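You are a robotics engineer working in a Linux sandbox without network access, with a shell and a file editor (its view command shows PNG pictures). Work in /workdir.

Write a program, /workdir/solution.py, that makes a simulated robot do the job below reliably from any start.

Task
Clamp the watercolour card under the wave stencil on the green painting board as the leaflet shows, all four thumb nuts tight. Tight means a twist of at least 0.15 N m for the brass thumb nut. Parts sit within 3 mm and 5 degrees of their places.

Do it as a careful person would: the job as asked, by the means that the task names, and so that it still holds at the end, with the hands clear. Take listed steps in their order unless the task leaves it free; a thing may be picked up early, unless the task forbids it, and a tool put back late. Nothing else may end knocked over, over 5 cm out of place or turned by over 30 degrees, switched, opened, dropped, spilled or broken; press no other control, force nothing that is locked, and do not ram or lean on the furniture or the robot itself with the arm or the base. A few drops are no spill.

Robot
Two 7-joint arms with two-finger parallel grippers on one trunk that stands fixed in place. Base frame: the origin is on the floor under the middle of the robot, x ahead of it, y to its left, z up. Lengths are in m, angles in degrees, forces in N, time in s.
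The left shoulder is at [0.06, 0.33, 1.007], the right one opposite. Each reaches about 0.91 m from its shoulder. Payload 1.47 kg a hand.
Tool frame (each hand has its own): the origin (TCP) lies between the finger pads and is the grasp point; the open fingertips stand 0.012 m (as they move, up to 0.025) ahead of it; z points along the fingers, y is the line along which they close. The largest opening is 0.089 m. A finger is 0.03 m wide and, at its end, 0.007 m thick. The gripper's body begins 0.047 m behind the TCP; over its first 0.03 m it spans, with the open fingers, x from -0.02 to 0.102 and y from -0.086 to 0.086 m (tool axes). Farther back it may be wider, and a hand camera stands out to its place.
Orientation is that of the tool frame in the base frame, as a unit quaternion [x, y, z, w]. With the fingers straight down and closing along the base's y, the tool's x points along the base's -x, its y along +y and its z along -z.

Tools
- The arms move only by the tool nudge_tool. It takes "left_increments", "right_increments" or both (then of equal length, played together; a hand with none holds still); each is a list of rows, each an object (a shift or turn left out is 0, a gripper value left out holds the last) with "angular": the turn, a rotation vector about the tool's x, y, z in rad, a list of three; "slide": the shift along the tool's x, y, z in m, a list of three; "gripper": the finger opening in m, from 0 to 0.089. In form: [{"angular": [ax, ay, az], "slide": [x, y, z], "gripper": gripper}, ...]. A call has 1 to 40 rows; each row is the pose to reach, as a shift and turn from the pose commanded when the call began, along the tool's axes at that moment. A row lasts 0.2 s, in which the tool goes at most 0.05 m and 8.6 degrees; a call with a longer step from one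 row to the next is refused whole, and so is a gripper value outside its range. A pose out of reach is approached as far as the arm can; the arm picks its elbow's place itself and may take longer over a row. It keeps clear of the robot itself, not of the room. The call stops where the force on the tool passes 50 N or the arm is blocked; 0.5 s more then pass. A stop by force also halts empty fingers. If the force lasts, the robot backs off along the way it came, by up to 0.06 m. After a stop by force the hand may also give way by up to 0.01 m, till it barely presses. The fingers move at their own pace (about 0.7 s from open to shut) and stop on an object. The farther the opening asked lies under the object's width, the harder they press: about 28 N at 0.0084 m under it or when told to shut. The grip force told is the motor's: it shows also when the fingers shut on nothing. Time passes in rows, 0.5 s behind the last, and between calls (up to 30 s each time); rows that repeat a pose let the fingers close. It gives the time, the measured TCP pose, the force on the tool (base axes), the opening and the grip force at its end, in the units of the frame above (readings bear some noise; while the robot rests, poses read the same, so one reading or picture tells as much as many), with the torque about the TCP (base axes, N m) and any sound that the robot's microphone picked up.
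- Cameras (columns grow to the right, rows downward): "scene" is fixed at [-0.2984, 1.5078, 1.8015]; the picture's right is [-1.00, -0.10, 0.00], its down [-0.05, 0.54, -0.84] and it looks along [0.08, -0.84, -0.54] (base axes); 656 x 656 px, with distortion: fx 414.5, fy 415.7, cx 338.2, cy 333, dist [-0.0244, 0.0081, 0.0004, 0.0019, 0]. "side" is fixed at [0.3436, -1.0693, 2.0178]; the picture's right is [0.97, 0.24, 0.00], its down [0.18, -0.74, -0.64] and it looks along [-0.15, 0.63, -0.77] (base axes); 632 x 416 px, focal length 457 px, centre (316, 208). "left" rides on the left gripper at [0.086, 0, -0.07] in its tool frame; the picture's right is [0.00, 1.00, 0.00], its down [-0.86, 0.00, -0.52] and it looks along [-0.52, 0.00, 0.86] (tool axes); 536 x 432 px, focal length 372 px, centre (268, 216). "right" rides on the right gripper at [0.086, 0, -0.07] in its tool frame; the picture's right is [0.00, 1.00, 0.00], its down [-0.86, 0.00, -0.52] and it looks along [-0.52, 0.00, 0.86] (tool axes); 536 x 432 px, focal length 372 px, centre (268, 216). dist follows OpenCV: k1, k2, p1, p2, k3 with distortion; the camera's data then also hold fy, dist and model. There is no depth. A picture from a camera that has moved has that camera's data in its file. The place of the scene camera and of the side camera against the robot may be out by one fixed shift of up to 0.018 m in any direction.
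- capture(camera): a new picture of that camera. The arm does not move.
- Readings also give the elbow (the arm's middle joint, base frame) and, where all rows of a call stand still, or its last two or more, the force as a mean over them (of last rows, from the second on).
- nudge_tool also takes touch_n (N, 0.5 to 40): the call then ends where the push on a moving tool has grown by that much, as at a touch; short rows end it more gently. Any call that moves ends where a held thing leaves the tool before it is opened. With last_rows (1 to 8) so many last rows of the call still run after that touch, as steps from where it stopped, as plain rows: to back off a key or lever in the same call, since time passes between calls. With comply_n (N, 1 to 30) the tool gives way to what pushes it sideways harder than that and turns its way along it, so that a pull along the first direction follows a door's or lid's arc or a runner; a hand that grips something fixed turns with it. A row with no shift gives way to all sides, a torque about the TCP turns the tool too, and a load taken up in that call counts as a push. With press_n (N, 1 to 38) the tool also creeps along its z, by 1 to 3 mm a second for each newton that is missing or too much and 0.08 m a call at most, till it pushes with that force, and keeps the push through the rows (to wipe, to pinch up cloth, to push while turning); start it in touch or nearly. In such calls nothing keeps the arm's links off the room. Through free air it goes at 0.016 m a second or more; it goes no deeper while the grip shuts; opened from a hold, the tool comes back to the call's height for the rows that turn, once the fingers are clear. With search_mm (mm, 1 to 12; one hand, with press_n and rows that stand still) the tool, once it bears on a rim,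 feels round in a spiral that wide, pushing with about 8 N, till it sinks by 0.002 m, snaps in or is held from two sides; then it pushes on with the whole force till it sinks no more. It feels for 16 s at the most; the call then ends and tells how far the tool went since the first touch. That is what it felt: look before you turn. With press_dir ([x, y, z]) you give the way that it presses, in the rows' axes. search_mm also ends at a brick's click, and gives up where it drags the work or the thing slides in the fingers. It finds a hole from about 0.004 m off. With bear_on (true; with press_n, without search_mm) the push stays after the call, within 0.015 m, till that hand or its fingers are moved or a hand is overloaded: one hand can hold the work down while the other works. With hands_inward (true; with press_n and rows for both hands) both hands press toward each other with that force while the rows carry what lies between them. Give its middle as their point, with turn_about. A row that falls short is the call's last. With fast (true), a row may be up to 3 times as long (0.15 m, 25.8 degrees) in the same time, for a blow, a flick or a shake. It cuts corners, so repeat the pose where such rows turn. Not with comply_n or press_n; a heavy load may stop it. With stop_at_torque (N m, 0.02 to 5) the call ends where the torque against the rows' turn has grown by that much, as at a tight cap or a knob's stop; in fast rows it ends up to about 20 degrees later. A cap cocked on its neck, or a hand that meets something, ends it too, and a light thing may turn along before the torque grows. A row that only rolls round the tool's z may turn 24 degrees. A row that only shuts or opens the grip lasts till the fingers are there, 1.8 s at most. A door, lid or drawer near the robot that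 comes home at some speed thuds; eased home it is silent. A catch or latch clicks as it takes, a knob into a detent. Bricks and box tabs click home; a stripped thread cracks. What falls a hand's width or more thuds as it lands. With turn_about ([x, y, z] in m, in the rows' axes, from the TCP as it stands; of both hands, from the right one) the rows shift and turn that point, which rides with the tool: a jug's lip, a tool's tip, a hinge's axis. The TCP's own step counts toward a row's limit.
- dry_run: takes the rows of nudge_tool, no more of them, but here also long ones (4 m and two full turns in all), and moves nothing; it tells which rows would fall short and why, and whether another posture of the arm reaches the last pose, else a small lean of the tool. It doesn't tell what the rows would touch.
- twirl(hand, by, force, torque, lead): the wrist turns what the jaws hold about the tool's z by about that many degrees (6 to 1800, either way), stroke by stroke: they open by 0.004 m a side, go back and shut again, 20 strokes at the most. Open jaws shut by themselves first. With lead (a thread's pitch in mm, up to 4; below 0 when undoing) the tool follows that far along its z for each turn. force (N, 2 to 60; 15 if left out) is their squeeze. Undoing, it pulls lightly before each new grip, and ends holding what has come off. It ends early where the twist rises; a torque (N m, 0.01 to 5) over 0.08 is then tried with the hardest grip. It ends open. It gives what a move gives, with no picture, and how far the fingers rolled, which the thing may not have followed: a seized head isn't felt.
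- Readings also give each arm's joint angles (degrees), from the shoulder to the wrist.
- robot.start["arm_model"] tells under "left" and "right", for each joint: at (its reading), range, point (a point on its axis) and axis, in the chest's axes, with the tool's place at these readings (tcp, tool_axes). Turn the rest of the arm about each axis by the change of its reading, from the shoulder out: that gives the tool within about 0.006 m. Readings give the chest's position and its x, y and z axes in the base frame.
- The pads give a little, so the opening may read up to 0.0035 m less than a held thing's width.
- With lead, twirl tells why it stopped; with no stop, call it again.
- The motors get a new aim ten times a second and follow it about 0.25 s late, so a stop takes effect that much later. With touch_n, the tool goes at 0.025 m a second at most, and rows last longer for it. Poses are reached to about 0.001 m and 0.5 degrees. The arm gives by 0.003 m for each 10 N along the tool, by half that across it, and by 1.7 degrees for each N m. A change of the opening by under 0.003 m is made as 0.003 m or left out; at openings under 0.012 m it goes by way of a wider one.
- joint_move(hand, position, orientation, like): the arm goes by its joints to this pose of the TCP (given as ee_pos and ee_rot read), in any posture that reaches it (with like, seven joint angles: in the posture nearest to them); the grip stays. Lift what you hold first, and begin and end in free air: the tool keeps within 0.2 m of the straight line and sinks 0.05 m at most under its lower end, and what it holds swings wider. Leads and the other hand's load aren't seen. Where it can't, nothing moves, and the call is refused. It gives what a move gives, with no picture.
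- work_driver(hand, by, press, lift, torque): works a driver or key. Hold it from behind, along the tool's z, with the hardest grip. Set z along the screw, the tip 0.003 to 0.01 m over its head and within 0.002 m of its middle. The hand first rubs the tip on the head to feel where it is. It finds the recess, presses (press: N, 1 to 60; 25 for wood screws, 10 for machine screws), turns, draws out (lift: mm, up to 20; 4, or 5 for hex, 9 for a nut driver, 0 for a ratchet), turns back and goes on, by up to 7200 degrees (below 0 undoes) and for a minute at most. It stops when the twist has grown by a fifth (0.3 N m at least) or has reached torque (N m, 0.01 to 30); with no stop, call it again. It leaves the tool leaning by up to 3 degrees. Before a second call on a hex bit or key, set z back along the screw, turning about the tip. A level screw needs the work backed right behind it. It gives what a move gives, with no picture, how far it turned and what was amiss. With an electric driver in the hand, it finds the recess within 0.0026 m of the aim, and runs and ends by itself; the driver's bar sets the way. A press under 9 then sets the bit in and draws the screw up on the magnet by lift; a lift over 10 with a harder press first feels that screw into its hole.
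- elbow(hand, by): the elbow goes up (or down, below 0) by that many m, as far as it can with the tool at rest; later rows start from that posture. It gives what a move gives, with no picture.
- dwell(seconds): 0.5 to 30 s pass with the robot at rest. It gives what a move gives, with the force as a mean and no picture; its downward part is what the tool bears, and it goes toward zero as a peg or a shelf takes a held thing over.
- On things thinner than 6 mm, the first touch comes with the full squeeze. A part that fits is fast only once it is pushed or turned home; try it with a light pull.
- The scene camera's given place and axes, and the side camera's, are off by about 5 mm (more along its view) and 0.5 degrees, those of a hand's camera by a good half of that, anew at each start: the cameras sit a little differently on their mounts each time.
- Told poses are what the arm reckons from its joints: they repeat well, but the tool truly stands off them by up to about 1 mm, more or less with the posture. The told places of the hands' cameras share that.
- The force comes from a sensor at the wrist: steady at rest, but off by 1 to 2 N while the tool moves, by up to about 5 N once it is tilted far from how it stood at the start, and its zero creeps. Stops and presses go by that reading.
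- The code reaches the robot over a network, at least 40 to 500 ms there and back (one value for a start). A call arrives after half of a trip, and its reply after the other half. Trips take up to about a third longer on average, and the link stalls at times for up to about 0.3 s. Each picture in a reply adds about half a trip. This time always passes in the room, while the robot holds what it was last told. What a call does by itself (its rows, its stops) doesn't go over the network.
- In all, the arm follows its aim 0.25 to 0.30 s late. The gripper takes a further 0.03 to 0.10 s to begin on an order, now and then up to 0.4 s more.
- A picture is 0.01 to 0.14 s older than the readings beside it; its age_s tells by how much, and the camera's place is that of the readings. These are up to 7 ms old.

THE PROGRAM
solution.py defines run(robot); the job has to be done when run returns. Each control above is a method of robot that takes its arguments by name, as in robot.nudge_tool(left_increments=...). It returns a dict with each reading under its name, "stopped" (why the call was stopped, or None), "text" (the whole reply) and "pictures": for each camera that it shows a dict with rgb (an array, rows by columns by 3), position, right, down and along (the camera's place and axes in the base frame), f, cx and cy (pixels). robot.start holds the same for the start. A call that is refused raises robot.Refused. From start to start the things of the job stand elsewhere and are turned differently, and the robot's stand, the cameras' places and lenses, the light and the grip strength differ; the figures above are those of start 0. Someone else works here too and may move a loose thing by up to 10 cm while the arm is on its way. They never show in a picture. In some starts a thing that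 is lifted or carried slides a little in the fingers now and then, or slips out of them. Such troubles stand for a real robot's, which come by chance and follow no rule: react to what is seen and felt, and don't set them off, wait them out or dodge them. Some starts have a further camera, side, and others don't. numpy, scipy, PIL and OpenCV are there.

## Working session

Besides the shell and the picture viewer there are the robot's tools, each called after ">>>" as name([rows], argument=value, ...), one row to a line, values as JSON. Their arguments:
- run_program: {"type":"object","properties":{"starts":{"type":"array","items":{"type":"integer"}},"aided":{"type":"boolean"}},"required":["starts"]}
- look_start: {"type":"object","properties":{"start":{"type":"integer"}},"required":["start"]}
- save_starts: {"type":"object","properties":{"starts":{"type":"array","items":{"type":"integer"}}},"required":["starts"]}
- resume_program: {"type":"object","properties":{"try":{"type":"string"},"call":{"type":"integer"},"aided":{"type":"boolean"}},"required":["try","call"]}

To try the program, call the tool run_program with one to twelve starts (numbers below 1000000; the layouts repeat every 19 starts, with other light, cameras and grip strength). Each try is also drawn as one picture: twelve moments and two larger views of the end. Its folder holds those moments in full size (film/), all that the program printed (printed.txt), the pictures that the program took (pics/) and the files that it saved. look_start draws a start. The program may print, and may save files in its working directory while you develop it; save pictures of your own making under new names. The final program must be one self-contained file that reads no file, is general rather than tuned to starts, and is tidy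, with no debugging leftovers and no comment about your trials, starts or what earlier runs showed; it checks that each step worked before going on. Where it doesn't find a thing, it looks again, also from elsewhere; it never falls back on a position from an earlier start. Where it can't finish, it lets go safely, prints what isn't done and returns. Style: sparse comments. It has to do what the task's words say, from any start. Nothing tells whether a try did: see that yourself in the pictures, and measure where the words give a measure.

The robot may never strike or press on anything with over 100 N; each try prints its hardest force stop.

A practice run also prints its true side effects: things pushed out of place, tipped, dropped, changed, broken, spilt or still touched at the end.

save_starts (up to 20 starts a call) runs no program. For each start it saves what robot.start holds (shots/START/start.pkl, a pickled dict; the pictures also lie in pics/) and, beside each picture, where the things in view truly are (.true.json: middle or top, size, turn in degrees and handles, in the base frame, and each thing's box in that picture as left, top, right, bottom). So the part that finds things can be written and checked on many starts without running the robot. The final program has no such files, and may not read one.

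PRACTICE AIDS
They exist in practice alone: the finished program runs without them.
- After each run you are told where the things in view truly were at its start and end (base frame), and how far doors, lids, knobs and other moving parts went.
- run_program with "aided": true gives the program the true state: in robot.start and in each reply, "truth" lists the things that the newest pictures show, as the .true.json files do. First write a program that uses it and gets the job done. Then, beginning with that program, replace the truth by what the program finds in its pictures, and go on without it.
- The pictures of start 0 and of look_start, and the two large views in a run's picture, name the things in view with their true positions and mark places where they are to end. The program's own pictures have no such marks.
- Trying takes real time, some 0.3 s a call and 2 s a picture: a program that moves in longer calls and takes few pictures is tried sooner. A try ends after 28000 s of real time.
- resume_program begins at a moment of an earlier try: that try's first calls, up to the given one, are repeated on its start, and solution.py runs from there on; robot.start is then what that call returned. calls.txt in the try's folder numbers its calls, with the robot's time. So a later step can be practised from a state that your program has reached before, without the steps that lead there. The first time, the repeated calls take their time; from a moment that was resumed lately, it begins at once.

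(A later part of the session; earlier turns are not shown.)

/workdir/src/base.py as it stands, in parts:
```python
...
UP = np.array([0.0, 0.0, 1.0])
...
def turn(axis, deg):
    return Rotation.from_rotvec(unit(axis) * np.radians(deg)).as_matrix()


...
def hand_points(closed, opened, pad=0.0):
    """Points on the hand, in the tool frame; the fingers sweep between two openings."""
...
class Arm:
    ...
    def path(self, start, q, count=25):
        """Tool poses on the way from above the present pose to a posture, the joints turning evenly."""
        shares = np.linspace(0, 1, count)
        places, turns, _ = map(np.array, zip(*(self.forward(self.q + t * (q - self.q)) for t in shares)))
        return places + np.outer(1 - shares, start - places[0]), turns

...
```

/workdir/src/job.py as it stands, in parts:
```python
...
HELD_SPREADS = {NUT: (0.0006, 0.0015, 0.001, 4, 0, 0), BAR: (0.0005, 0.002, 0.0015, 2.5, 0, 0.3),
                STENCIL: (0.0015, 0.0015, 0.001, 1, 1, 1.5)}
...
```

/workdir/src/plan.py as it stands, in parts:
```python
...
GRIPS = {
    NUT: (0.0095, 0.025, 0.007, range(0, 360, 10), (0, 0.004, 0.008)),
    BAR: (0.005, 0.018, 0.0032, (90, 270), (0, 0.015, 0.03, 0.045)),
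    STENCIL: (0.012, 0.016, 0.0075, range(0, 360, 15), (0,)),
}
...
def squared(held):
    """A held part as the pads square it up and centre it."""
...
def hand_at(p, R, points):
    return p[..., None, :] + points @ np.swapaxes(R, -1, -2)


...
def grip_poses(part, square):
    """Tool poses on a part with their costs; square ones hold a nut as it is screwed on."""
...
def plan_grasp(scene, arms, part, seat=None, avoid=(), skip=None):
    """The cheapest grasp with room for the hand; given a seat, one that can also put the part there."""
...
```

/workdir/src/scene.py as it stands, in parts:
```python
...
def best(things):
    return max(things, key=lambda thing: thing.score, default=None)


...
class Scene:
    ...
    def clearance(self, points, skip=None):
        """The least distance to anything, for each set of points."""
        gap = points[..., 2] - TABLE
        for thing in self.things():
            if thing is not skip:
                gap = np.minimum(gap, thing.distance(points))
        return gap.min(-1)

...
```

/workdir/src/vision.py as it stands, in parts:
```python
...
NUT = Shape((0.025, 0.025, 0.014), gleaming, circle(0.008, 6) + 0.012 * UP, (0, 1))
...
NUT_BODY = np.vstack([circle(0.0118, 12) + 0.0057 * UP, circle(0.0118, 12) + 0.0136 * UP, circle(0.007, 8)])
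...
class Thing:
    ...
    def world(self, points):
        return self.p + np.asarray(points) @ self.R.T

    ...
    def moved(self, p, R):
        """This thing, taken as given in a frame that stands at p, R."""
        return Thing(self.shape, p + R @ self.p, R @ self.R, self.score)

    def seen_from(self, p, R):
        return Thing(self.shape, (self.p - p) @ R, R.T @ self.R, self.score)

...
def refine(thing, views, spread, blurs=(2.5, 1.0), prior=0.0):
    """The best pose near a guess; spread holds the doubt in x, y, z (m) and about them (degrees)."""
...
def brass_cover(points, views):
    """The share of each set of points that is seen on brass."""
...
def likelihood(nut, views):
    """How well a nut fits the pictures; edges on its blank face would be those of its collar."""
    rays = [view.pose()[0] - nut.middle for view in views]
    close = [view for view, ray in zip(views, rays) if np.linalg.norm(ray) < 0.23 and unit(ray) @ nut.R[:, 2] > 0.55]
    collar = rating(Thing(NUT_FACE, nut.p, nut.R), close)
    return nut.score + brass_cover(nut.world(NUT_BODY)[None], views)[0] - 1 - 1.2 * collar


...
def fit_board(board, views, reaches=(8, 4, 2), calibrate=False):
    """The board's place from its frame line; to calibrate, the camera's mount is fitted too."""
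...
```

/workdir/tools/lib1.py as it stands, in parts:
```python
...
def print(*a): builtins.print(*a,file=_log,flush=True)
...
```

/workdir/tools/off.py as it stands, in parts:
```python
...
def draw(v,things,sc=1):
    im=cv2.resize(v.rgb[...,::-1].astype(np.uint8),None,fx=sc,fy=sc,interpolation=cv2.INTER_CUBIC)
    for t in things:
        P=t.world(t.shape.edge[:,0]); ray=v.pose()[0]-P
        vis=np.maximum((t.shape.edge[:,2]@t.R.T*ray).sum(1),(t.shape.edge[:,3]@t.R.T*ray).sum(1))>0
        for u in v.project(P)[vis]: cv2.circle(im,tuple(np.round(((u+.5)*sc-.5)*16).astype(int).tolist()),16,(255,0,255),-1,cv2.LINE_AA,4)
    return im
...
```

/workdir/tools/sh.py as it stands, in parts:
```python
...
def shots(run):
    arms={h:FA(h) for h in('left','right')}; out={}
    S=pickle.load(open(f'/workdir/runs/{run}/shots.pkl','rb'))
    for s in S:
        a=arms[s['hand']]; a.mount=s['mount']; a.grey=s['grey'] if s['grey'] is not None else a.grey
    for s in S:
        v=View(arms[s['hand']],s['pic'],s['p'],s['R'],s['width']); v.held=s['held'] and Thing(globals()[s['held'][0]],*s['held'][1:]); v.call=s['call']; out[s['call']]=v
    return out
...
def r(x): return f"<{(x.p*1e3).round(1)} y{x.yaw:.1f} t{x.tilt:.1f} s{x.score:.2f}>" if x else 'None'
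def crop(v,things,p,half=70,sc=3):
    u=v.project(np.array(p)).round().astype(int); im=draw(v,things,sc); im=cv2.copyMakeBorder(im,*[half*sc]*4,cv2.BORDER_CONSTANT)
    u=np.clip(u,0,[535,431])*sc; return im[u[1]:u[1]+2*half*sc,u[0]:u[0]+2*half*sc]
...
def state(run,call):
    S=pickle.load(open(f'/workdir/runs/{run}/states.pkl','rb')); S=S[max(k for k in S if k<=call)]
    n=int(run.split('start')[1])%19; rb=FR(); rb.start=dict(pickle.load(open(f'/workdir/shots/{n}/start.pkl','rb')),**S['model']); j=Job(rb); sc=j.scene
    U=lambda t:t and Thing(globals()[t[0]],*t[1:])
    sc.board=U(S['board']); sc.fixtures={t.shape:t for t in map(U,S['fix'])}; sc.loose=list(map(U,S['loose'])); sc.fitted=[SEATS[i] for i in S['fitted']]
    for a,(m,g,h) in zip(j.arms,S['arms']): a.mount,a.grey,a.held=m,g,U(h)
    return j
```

```bash
cd /workdir && tools/lg 031_start104 760 1365 150 | grep -v "<REST\|<PLATE\|<LEAFLET\|<STENCIL\|^ <BAR\|refit_board\|line_up None" | head -70
```

```text
762#312 = rows [touch_n] right [ 547.3 -333.5 767.8] R(y-100 t0) F[-0.2 -0.3 0.1] w42.9 J3 -12 J7 -87 
764#313 = note_hold True <NUT [ 0.4 -0. 27.8] y90.0 t180.0 s0.74> w25.5
765#314 = rows [] right [ 546.5 -333.1 817.4] R(y-100 t0) F[-0.1 -0.3 -0.5] w0.0 J3 -13 J7 -84 r5 the held thing left the tool; the comma 
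765#314 ! pick_up Lost line 1175
765#314 ! fit_part Lost line 1175
765#314 > survey ()
 <NUT [ 761.4 -149.6 740. ] y0.0 t0.0 s0.69>
 <NUT [ 520.1 -332.6 740. ] y0.0 t0.0 s0.57>
 <NUT [ 495.4 -266.4 762.4] y-143.0 t98.0 s0.38>
 <BOARD [549.5 20.4 740. ] y65.4 t0.0 s0.82>
 <NUT [568.5 -63.1 770. ] y65.4 t0.0 s0.00>
812#348 > fit_part (<NUT [-68. 52. 30.] y0.0 t0.0 s0.00>)
812#348 > pick_up (<NUT [ 520.1 -332.6 740. ] y0.0 t0.0 s0.57> <NUT [-68. 52. 30.] y0.0 t0.0 s0.00>)
843#356 = refit_part <NUT [ 519.5 -332. 754.1] y-34.9 t178.4 s0.54> 0.58
843#356 > pick_up (<NUT [ 519.5 -332. 754.1] y-34.9 t178.4 s0.54>)
850#359 = refit_part <NUT [ 519.5 -331.9 754. ] y-34.9 t178.0 s0.56> 0.61
861#361 = rows [touch_n] right [ 520.5 -330.8 768.9] R(y-115 t2) F[-0.1 -0.2 0. ] w42.9 J3 -6 J7 -65 
862#362 = note_hold True <NUT [-0.9 0. 15. ] y90.0 t0.1 s0.56> w26.1
864#364 = refit_held <NUT [-0.4 -0.6 14.7] y90.0 t1.4 s0.52> pitch -1.4
864#364 > set_down (right <NUT [-68. 52. 30.] y0.0 t0.0 s0.00>)
875#368 = rows [touch_n] right [ 556.4 -208.9 778.6] R(y-149 t35) F[ 0.3 -0.4 -0.8] w26.1 J3 -8 J7 -14 
878#370 > pick_up (<NUT [ 544.4 -215.2 748. ] y90.1 t0.0 s0.50> <NUT [-68. 52. 30.] y0.0 t0.0 s0.00>)
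883#374 = refit_part <NUT [ 542.7 -216.3 763. ] y-34.9 t175.1 s0.58> 0.58
883#374 > pick_up (<NUT [ 542.7 -216.3 763. ] y-34.9 t175.1 s0.58>)
895#379 = refit_part <NUT [ 541.5 -216.9 761.2] y-34.9 t178.5 s0.56> 0.56
906#381 = rows [touch_n] right [ 542.2 -217.3 776.6] R(y25 t2) F[-0.1 -0.3 -0.3] w42.9 J3 -28 J7 154 
907#382 = note_hold True <NUT [ 0.1 0. 15.5] y90.0 t0.3 s0.56> w25.5
909#384 = refit_held <NUT [ 1.3 0.7 14.4] y90.0 t3.6 s0.55> pitch -3.6
909#384 > set_down (right <NUT [-68. 52. 30.] y0.0 t0.0 s0.00>)
920#389 = rows [touch_n] right [ 534.7 -276.5 779.1] R(y30 t35) F[ 0. -0.2 0.6] w24.9 J3 -14 J7 53 r11 TOUCH
923#391 > pick_up (<NUT [ 544.4 -270.2 748. ] y90.1 t0.0 s0.50> <NUT [-68. 52. 30.] y0.0 t0.0 s0.00>)
930#396 = refit_part <NUT [ 549.4 -267.6 763.4] y-35.1 t177.1 s0.61> 0.61
930#396 > pick_up (<NUT [ 549.4 -267.6 763.4] y-35.1 t177.1 s0.61>)
945#402 = refit_part <NUT [ 550.2 -267.2 762.2] y-35.2 t177.6 s0.61> 0.59
954#406 = refit_part <NUT [ 550.7 -267.1 761.9] y-35.0 t179.3 s0.58> 0.54
964#408 = rows [touch_n] right [ 551.1 -267.1 774.4] R(y-165 t1) F[-0.2 0. -0.2] w43.2 J3 -6 J7 -10 
965#409 = note_hold True <NUT [-0.2 0. 12.6] y90.0 t0.1 s0.58> w26.1
967#411 = refit_held <NUT [ 0.2 -0.2 13.1] y90.0 t3.2 s0.50> pitch -3.2
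967#411 > set_down (right <NUT [-68. 52. 30.] y0.0 t0.0 s0.00>)
977#415 = rows [touch_n] right [ 556.1 -270. 778.4] R(y180 t35) F[ 0.1 -0.4 -0.9] w25.5 J3 -6 J7 2 
980#417 > pick_up (<NUT [ 544.4 -270.2 748. ] y90.1 t0.0 s0.50> <NUT [-68. 52. 30.] y0.0 t0.0 s0.00>)
985#421 = refit_part <NUT [ 540.2 -270.5 763.4] y-35.0 t179.3 s0.57> 0.57
985#421 > pick_up (<NUT [ 540.2 -270.5 763.4] y-35.0 t179.3 s0.57>)
991#424 = refit_part <NUT [ 540. -270.5 762.6] y-34.9 t177.8 s0.58> 0.56
1005#429 = refit_part <NUT [ 539.4 -270.2 761.9] y49.9 t179.0 s0.56> 0.51
1025#435 = refit_part <NUT [ 539.2 -270.2 761.9] y50.1 t179.1 s0.58> 0.60
1038#437 = rows [touch_n] right [ 539.5 -270.2 775.4] R(y30 t1) F[ 0.2 -0.6 -0.3] w42.9 J3 -17 J7 148 
1040#438 = note_hold True <NUT [ 0.4 0. 13.1] y90.0 t0.1 s0.58> w26.1
1042#440 = refit_held <NUT [ 0.9 0.4 12.3] y90.0 t2.2 s0.55> pitch -2.2
1042#440 > set_down (right <NUT [-68. 52. 30.] y0.0 t0.0 s0.00>)
1053#445 = rows [touch_n] right [ 535.1 -276.3 778.1] R(y30 t35) F[-0.1 -0.7 -0.4] w26.1 J3 -1 J7 51 
1056#447 > pick_up (<NUT [ 544.4 -270.2 748. ] y90.1 t0.0 s0.50> <NUT [-68. 52. 30.] y0.0 t0.0 s0.00>)
1062#451 = refit_part <NUT [ 547.6 -267.1 763.5] y-35.1 t176.8 s0.62> 0.62
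1062#451 > pick_up (<NUT [ 547.6 -267.1 763.5] y-35.1 t176.8 s0.62>)
1076#457 = refit_part <NUT [ 548.9 -266.4 761.4] y-140.4 t178.0 s0.57> 0.55
1086#461 = refit_part <NUT [ 549.2 -266.4 761.3] y-140.3 t176.8 s0.56> 0.53
1104#467 = refit_part <NUT [ 549.1 -266.3 761.5] y-140.1 t178.7 s0.56> 0.55
1118#469 = rows [touch_n] right [ 549.7 -265.9 776.9] R(y60 t9) F[-0.4 -0.4 0.1] w36.9 J3 -3 J7 111 
1119#470 = note_hold True <NUT [ 3.1 0. 15.2] y90.0 t10.1 s0.56> w26.1
1121#472 = refit_held <NUT [ 3.1 0.2 15.3] y90.0 t5.5 s0.54> pitch 5.5
1121#472 > set_down (right <NUT [-68. 52. 30.] y0.0 t0.0 s0.00>)
1131#477 = rows [touch_n] right [ 545.1 -194.2 784.9] R(y89 t64) F[-0.5 -2.3 -0.3] w26.1 J3 -6 J7 145 r1 TOUCH
1134#479 > pick_up (<NUT [ 544.4 -215.2 748. ] y90.1 t0.0 s0.50> <NUT [-68. 52. 30.] y0.0 t0.0 s0.00>)
1141#484 = refit_part <NUT [ 543.6 -204.5 761.5] y-2.7 t89.4 s0.56> 0.56
1141#484 > pick_up (<NUT [ 543.6 -204.5 761.5] y-2.7 t89.4 s0.56>)
1145#487 = refit_part <NUT [ 543.1 -203.9 760.6] y-1.0 t89.6 s0.60> 0.59
1153#489 = rows [touch_n] right [ 543.7 -217.2 778.6] R(y88 t10) F[ 0.1 -0.9 -0.1] w43.2 J3 7 J7 92 
1154#490 = note_hold True <NUT [-10.2 -0. 20. ] y90.0 t99.9 s0.60> w26.1
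1156#492 = refit_held <NUT [-9.8 -0.1 19.7] y90.0 t99.9 s0.52> pitch 80.1
1156#492 > set_down (right <NUT [-68. 52. 30.] y0.0 t0.0 s0.00>)
```

```bash
cd /workdir && tools/lg 031_start104 1157 2200 150 | grep -v "<REST\|<PLATE\|<LEAFLET\|<STENCIL\|^ <BAR\|refit_board\|line_up None\|twirl\|tighten\|start_thr\|press_n\|<BOARD\|s0.00>$" | head -60; cat > /tmp/a.py <<'E'
import sys; sys.path.insert(0,'/workdir/tools')
from sh import *
run='031_start106'; V=shots(run); v=V[341]; j=state(run,340); b0=j.scene.board
for reaches in ((12,6,3,2),(6,3,2),(3,2)):
    b=fit_board(b0,[v],reaches); print(reaches,r(b0),r(b))
b=fit_board(b0,[v],(12,6,3,2))
cv2.imwrite('/workdir/view/a.png',np.hstack([draw(v,[b0],1),draw(v,[b],1)]))
E
python3 /tmp/a.py
```

```text
1167#497 = rows [touch_n] right [ 544.9 -199.7 783.3] R(y90 t65) F[ 0.2 -0.6 -2.6] w26.1 J3 -3 J7 146 r2 TOUCH
1170#499 > pick_up (<NUT [ 544.4 -215.2 748. ] y90.1 t0.0 s0.50> <NUT [-68. 52. 30.] y0.0 t0.0 s0.00>)
1177#504 = refit_part <NUT [ 544.8 -213.9 748. ] y0.0 t0.0 s0.65> 0.65
1183#506 = rows [touch_n] right [ 545. -213.9 775.9] R(y80 t0) F[-0.1 -0.6 -0.1] w42.9 J3 9 J7 117 
1184#507 = note_hold True <NUT [ 0.2 -0. 28. ] y90.0 t179.8 s0.65> w24.9
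1186#509 = refit_held <NUT [ 1.9 0.4 27.4] y90.0 t177.0 s0.57> pitch -3.0
1198#513 = refit_held <NUT [ 1.4 0.3 27.2] y90.0 t179.1 s0.61> pitch -0.9
1201#515 = line_up ([475.8 -17.8 797.2] R(y12 t0)) right [475.4 -17.5 808.7] R(y12 t0) F[-0.3 -0.6 -0.5] w24.9 J3 59 J7 -127 
1203#516 = rows [touch_n] right [475.7 -17.5 803.9] R(y12 t0) F[-0.2 -0.5 -0.3] w24.9 J3 58 J7 -127 r7 TOUCH
1212#518 = rows [touch_n] right [475.5 -17.3 802.9] R(y76 t0) F[ 1. -2.9 0.2] w24.9 J3 3 J7 142 r5 TOUCH
1362#526 ! fit_part Lost line 1668
1362#526 > survey ()
 <NUT [ 761.5 -149.3 740. ] y0.0 t0.0 s0.66>
 <NUT [ 504.1 -269.2 747.3] y-8.0 t52.7 s0.35>
1413#562 > fit_part (<NUT [-68. 52. 30.] y0.0 t0.0 s0.00>)
1434#567 = check_seated <NUT [474.5 -18.9 769.8] y65.8 t0.0 s0.63>
1434#567 > fit_part (<NUT [ 68. -52. 30.] y0.0 t0.0 s0.00>)
1434#567 > pick_up (<NUT [ 761.5 -149.3 740. ] y0.0 t0.0 s0.66> None)
1449#575 = refit_part <NUT [ 762.1 -148.8 740. ] y-0.0 t0.0 s0.70> 0.70
1456#577 = rows [touch_n] right [ 759.8 -150.9 769.7] R(y-130 t10) F[ 0. -0.5 -0.1] w42.9 J3 0 J7 -42 
1457#578 = note_hold True <NUT [-2.1 -0. 29.8] y90.0 t170.0 s0.70> w25.5
1459#580 = refit_held <NUT [-0.9 -0.8 29.3] y90.0 t173.5 s0.52> pitch 6.5
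1466#583 = refit_held <NUT [-1.5 -0.2 29.5] y90.0 t171.2 s0.43> pitch 8.8
1469#585 = line_up ([624.3 62.4 799.5] R(y10 t0)) right [624.7 62.4 810.3] R(y10 t0) F[-0.2 -0.2 -0.9] w25.5 J3 21 J7 -146 
1471#586 = rows [touch_n] right [624.4 62.2 806.2] R(y10 t0) F[ 0. -0.2 0. ] w25.2 J3 21 J7 -146 r8 TOUCH
1481#588 = rows [touch_n] right [625.7 61.1 805.1] R(y74 t1) F[0. 0.1 0.1] w24.9 J3 -26 J7 130 r5 TOUCH
1638#600 = check_seated <NUT [625.4 63.5 770.1] y66.0 t0.0 s0.60>
1638#600 > fit_part (<NUT [68. 52. 30.] y0.0 t0.0 s0.00>)
1638#600 > pick_up (<NUT [ 504.1 -269.2 747.3] y-8.0 t52.7 s0.35> None)
1646#605 = refit_part <NUT [ 504.4 -269.1 748. ] y-0.4 t53.2 s0.47> 0.68
1654#607 = rows [touch_n] right [ 492. -268.2 773.3] R(y-2 t13) F[-0.2 -0.5 -0.1] w42.9 J3 10 J7 -149 
1656#608 = note_hold True <NUT [-6.5 -0. 27.6] y90.0 t139.9 s0.47> w26.1
1657#610 = refit_held <NUT [-5.7 0.1 28.4] y90.0 t140.7 s0.62> pitch 39.3
1657#610 > set_down (right <NUT [68. 52. 30.] y0.0 t0.0 s0.00>)
1668#615 = rows [touch_n] right [ 552.7 -274.8 778.4] R(y-30 t25) F[ 0.2 -0.2 -0.1] w26.1 J3 12 J7 -152 
1670#617 > pick_up (<NUT [ 545.1 -269.8 748. ] y90.1 t0.0 s0.50> <NUT [68. 52. 30.] y0.0 t0.0 s0.00>)
1675#621 = refit_part <NUT [ 546.3 -270.6 748. ] y-0.0 t0.0 s0.64> 0.64
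1681#623 = rows [touch_n] right [ 546.8 -270.5 776.3] R(y-30 t0) F[-0.1 -0.4 0.1] w43.2 J3 9 J7 -138 
1682#624 = note_hold True <NUT [ 0.6 -0. 28.5] y90.0 t179.8 s0.64> w26.1
1684#626 = refit_held <NUT [ 1.9 -0.1 27.8] y90.0 t177.6 s0.52> pitch -2.4
1687#627 = rows [] right [582.6 -97.2 829.5] R(y-8 t1) F[-0.4 -0.1 0. ] w0.0 J3 16 J7 -143 r6 the held thing left the tool; the comma 
1687#627 ! line_up Lost line 1175
1687#627 ! fit_part Lost line 1175
1687#627 > survey ()
 <NUT [ 576.3 -126.6 744.8] y-1.3 t39.0 s0.52>
1738#662 > fit_part (<NUT [68. 52. 30.] y0.0 t0.0 s0.00>)
1738#662 > pick_up (<NUT [ 576.3 -126.6 744.8] y-1.3 t39.0 s0.52> None)
1768#670 = refit_part <NUT [ 576.4 -116.6 758.5] y-24.9 t152.0 s0.45> 0.57
1789#678 = refit_part <NUT [ 576.6 -115.7 759.1] y-25.1 t148.1 s0.44> 0.40
1801#680 = rows [touch_n] left [ 576. -118.8 775.6] R(y82 t2) F[ 0.8 0.3 -1.8] w42.9 J3 14 J7 -51 
1803#681 = note_hold True <NUT [-3.6 0. 16.5] y90.0 t29.9 s0.44> w24.9
1804#683 = refit_held <NUT [ 5. 1.1 33.3] y-90.0 t152.7 s0.39> pitch -27.3
1804#683 > set_down (left <NUT [68. 52. 30.] y0.0 t0.0 s0.00>)
1818#689 = rows [touch_n] left [506.4 31.2 791.1] R(y96 t28) F[ 1.2 0. -2.2] w24.9 J3 6 J7 -31 
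1820#691 > pick_up (<NUT [504. 41.9 760. ] y66.2 t0.0 s0.50> <NUT [68. 52. 30.] y0.0 t0.0 s0.00>)
1825#695 = refit_part <NUT [504. 40.9 775.4] y-34.7 t174.5 s0.51> 0.51
1825#695 > pick_up (<NUT [504. 40.9 775.4] y-34.7 t174.5 s0.51>)
1842#703 = refit_part <NUT [504.8 42.7 773.3] y-34.9 t178.7 s0.49> 0.55
1842#703 ! fit_part Lost line 1652
1842#703 > survey ()
(12, 6, 3, 2) <[647.5 122.9 740. ] y89.8 t0.0 s0.76> <[637.9 122.8 740. ] y89.7 t0.0 s0.43>
(6, 3, 2) <[647.5 122.9 740. ] y89.8 t0.0 s0.76> <[647.5 122.8 740. ] y89.7 t0.0 s0.45>
(3, 2) <[647.5 122.9 740. ] y89.8 t0.0 s0.76> <[647.5 122.8 740. ] y89.7 t0.0 s0.45>
```

View /workdir/view/a.png

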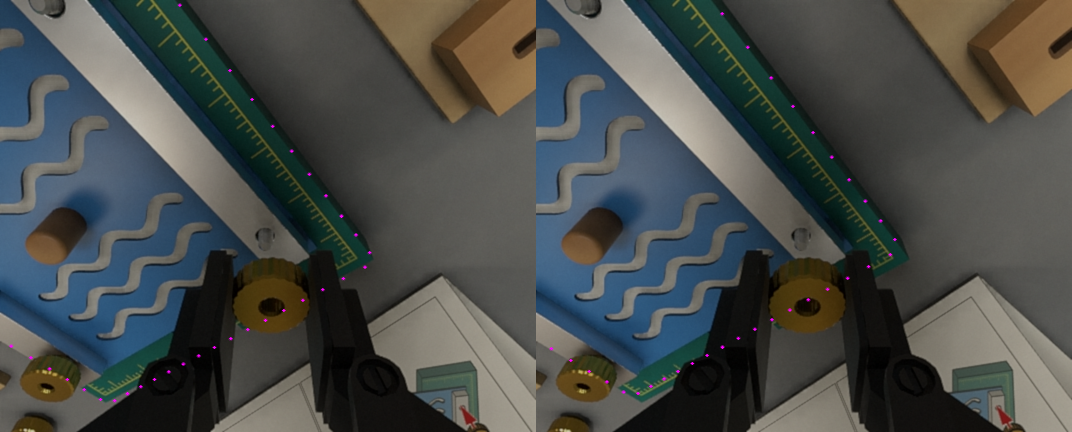

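```bash
cd /workdir && tools/lg 031_start104 1843 2200 150 | grep -v "<REST\|<PLATE\|<LEAFLET\|<STENCIL\|^ <BAR\|refit_board\|line_up None\|twirl\|tighten\|start_thr\|press_n\|<BOARD\|s0.00>$" | head -24; cat > /tmp/a.py <<'E'
import sys; sys.path.insert(0,'/workdir/tools')
from sh import *
run='031_start104'; V=shots(run); j=state(run,760); sc=j.scene
print([r(t) for t in sc.loose],r(sc.board))
for part in sc.loose:
    g=plan_grasp(sc,j.arms,part); print(g and (g.arm.hand,g.p,g.cost))
    places,turns,costs=grip_poses(part,False); print(len(places))
    gaps=sc.clearance(np.array([hand_at(p,R,hand_points(.025,.033,.0005)) for p,R in zip(places[::7],turns[::7])]),part); print(np.sort(gaps)[-5:])
ims=[crop(V[c],[],[.505,.042,.767],50,3) for c in (695,703)]+[crop(V[c],[],V[c].p+V[c].R[:,2]*.02,50,3) for c in (683,)]+[crop(V[c],[],[.576,-.12,.75],50,3) for c in (670,)]
cv2.imwrite('/workdir/view/a.png',np.hstack(ims))
E
python3 /tmp/a.py
```

```text
 <NUT [505.1 43.1 760. ] y0.0 t0.0 s0.54>
1891#736 > fit_part (<NUT [68. 52. 30.] y0.0 t0.0 s0.00>)
1891#736 > pick_up (<NUT [505.1 43.1 760. ] y0.0 t0.0 s0.54> <NUT [68. 52. 30.] y0.0 t0.0 s0.00>)
1910#741 = refit_part <NUT [504.8 43.1 773.7] y-34.8 t174.0 s0.46> 0.48
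1910#741 > pick_up (<NUT [504.8 43.1 773.7] y-34.8 t174.0 s0.46>)
1924#747 = refit_part <NUT [504.3 43.1 773.1] y-34.9 t177.2 s0.47> 0.50
1924#747 ! fit_part Lost line 1652
1924#747 > survey ()
 <NUT [505. 43.2 760. ] y0.0 t0.0 s0.57>
1991#787 > fit_part (<NUT [68. 52. 30.] y0.0 t0.0 s0.00>)
1991#787 > pick_up (<NUT [505. 43.2 760. ] y0.0 t0.0 s0.57> <NUT [68. 52. 30.] y0.0 t0.0 s0.00>)
2011#792 = refit_part <NUT [504.9 43.1 773.7] y-34.8 t173.9 s0.49> 0.52
2011#792 > pick_up (<NUT [504.9 43.1 773.7] y-34.8 t173.9 s0.49>)
2025#798 = refit_part <NUT [504.1 43.2 772.7] y-34.9 t176.9 s0.49> 0.47
2025#798 ! fit_part Lost line 1652
2025#798 > survey ()
 <NUT [505. 43.2 760. ] y0.0 t0.0 s0.48>
2085#838 > fit_part (<NUT [68. 52. 30.] y0.0 t0.0 s0.00>)
2085#838 > pick_up (<NUT [505. 43.2 760. ] y0.0 t0.0 s0.48> <NUT [68. 52. 30.] y0.0 t0.0 s0.00>)
2107#843 = refit_part <NUT [504.9 43.1 774.8] y49.8 t177.8 s0.48> 0.41
2107#843 > pick_up (<NUT [504.9 43.1 774.8] y49.8 t177.8 s0.48>)
2121#848 = refit_part <NUT [504. 42.9 773.8] y-35.0 t178.3 s0.47> 0.53
2144#856 = refit_part <NUT [504.4 43.2 773.4] y-34.9 t178.7 s0.46> 0.40
2144#856 ! fit_part Lost line 1652
['<[504.3  43.1 773.1] y-34.9 t177.2 s0.47>'] <[549.8  21.8 740. ] y66.2 t0.0 s0.82>
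None
6080
[0.0019 0.0019 0.002  0.0022 0.0024]
```

View /workdir/view/a.png

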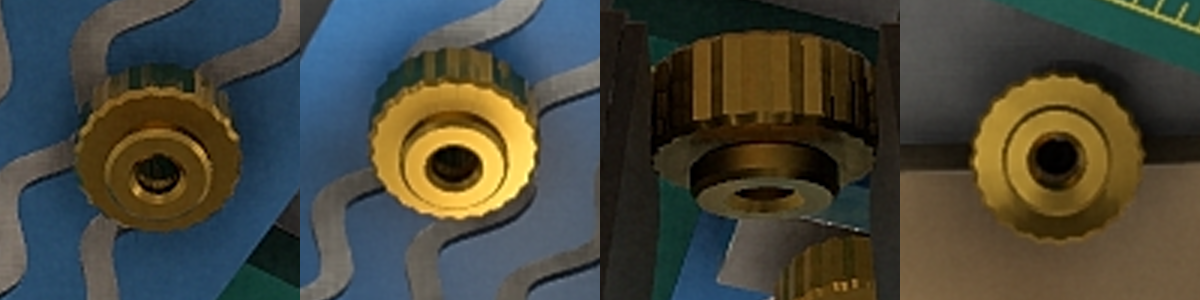

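```bash
cd /workdir && cat > /tmp/a.py <<'E'
import sys,glob; sys.path.insert(0,'/workdir/tools')
from sh import *
run='031_start104'; V=shots(run); v=V[683]; held=v.held; spread=HELD_SPREADS[NUT]
def show(n,t): h=t.seen_from(v.p,v.R); print(n,r(h),'pitch %.0f'%np.degrees(np.arctan2(h.R[0,2],h.R[2,2])),'L %.2f'%likelihood(t,[v]),'cover %.2f'%brass_cover(t.world(NUT_BODY)[None],[v])[0])
fit=refine(held.moved(v.p,v.R),[v],spread,prior=.003); show('first',fit); F=[fit]
h,pads,down=squared(held),.02*UP,-v.R[2]*[1,0,1]
for pivot,slide in product((-24,-16,-8,0,8,16,24),(0,.004,.008,.012)):
    R=turn(Y,pivot); way=refine(h.moved(pads-R@pads+slide*down,R).moved(v.p,v.R),[v],spread,prior=.003); way.score-=.04; F.append(way)
F.sort(key=lambda t:-t.score)
for t in F[:5]: show('way',t)
fit=F[0]; fl=refine(Thing(NUT,fit.world(2*GRIPS[NUT][0]*UP),fit.R@turn(Y,180)),[v],spread,prior=.003); show('flip',fl)
cv2.imwrite('/workdir/view/a.png',np.hstack([crop(v,[t],v.p+v.R[:,2]*.02,50,3) for t in (held.moved(v.p,v.R),F[0],F[1],fl)]))
E
python3 /tmp/a.py
```

```text
first <[-3.9  0.2 16.9] y90.0 t27.4 s0.36> pitch 27 L 0.04 cover 0.68
way <[-3.9  0.2 16.9] y90.0 t27.4 s0.36> pitch 27 L 0.04 cover 0.68
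way <[-6.2  0.8 19.4] y90.0 t26.0 s0.35> pitch 26 L 0.06 cover 0.71
way <[-7.  -0.2 24.9] y90.0 t46.0 s0.33> pitch 46 L 0.13 cover 0.80
way <[-5.4 -0.1 20.8] y90.0 t38.7 s0.33> pitch 39 L 0.15 cover 0.82
way <[-7.7  0.2 28.1] y90.0 t54.3 s0.33> pitch 54 L 0.06 cover 0.73
flip <[ 5.   1.1 33.3] y-90.0 t152.7 s0.39> pitch -153 L 0.14 cover 0.75
```

View /workdir/view/a.png

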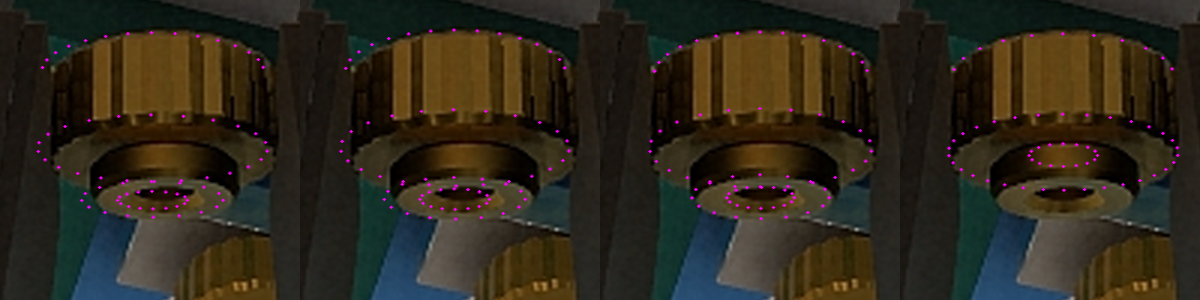

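```bash
cd /workdir && cat > /tmp/a.py <<'E'
import sys,glob; sys.path.insert(0,'/workdir/tools')
from sh import *
spread=HELD_SPREADS[NUT]; D=[]; ims=[]
for d in sorted(glob.glob('/workdir/runs/027*')+glob.glob('/workdir/runs/031*')+glob.glob('/workdir/runs/026*')):
    run=d.split('/')[-1]
    for c,v in shots(run).items():
        if not(v.held and v.held.shape is NUT): continue
        fit=refine(v.held.moved(v.p,v.R),[v],spread,prior=.003)
        if abs(v.held.R[2,2]+1)<.02 and fit.score>.52: continue
        if fit.score<.52:
            h,pads,down=squared(v.held),.02*UP,-v.R[2]*[1,0,1]
            for pivot,slide in product((-24,-16,-8,0,8,16,24),(0,.004,.008,.012)):
                R=turn(Y,pivot); way=refine(h.moved(pads-R@pads+slide*down,R).moved(v.p,v.R),[v],spread,prior=.003); way.score-=.04; fit=best([fit,way])
        fl=refine(Thing(NUT,fit.world(2*GRIPS[NUT][0]*UP),fit.R@turn(Y,180)),[v],spread,prior=.003)
        m=likelihood(fl,[v])-likelihood(fit,[v]); D.append(m)
        if m>-.04:
            print(run,c,'m %.2f s %.2f %.2f'%(m,fit.score,fl.score),'t%.0f'%v.held.tilt); ims.append(crop(v,[fit],v.p+v.R[:,2]*.02,50,2))
print(len(D),np.percentile(D,[5,25,50,75,95]).round(2))
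while len(ims)%6: ims.append(ims[0]*0)
cv2.imwrite('/workdir/view/a.png',np.vstack([np.hstack(ims[i:i+6]) for i in range(0,len(ims),6)]))
E
timeout 570 python3 /tmp/a.py
```

```text
026_start90 387 m -0.01 s 0.50 0.36 t180
026_start91 558 m 0.10 s 0.35 0.30 t180
026_start93 518 m 0.26 s 0.34 0.39 t180
026_start93 523 m 0.10 s 0.36 0.29 t180
026_start93 539 m 0.48 s 0.43 0.60 t180
026_start93 542 m 0.39 s 0.39 0.56 t179
026_start93 553 m 0.22 s 0.36 0.33 t179
026_start95 413 m 0.11 s 0.34 0.22 t170
026_start96 469 m 0.18 s 0.41 0.41 t180
026_start96 475 m 0.31 s 0.33 0.33 t178
027_start94 313 m 0.09 s 0.57 0.46 t150
027_start94 537 m 0.07 s 0.36 0.35 t30
031_start101 298 m -0.04 s 0.46 0.40 t170
031_start101 303 m -0.02 s 0.49 0.33 t174
031_start104 683 m 0.09 s 0.36 0.39 t30
031_start106 494 m 0.02 s 0.48 0.37 t180
031_start108 376 m 0.13 s 0.16 0.18 t180
031_start108 426 m -0.02 s 0.32 0.23 t180
75 [-0.32 -0.21 -0.15 -0.06  0.23]
```

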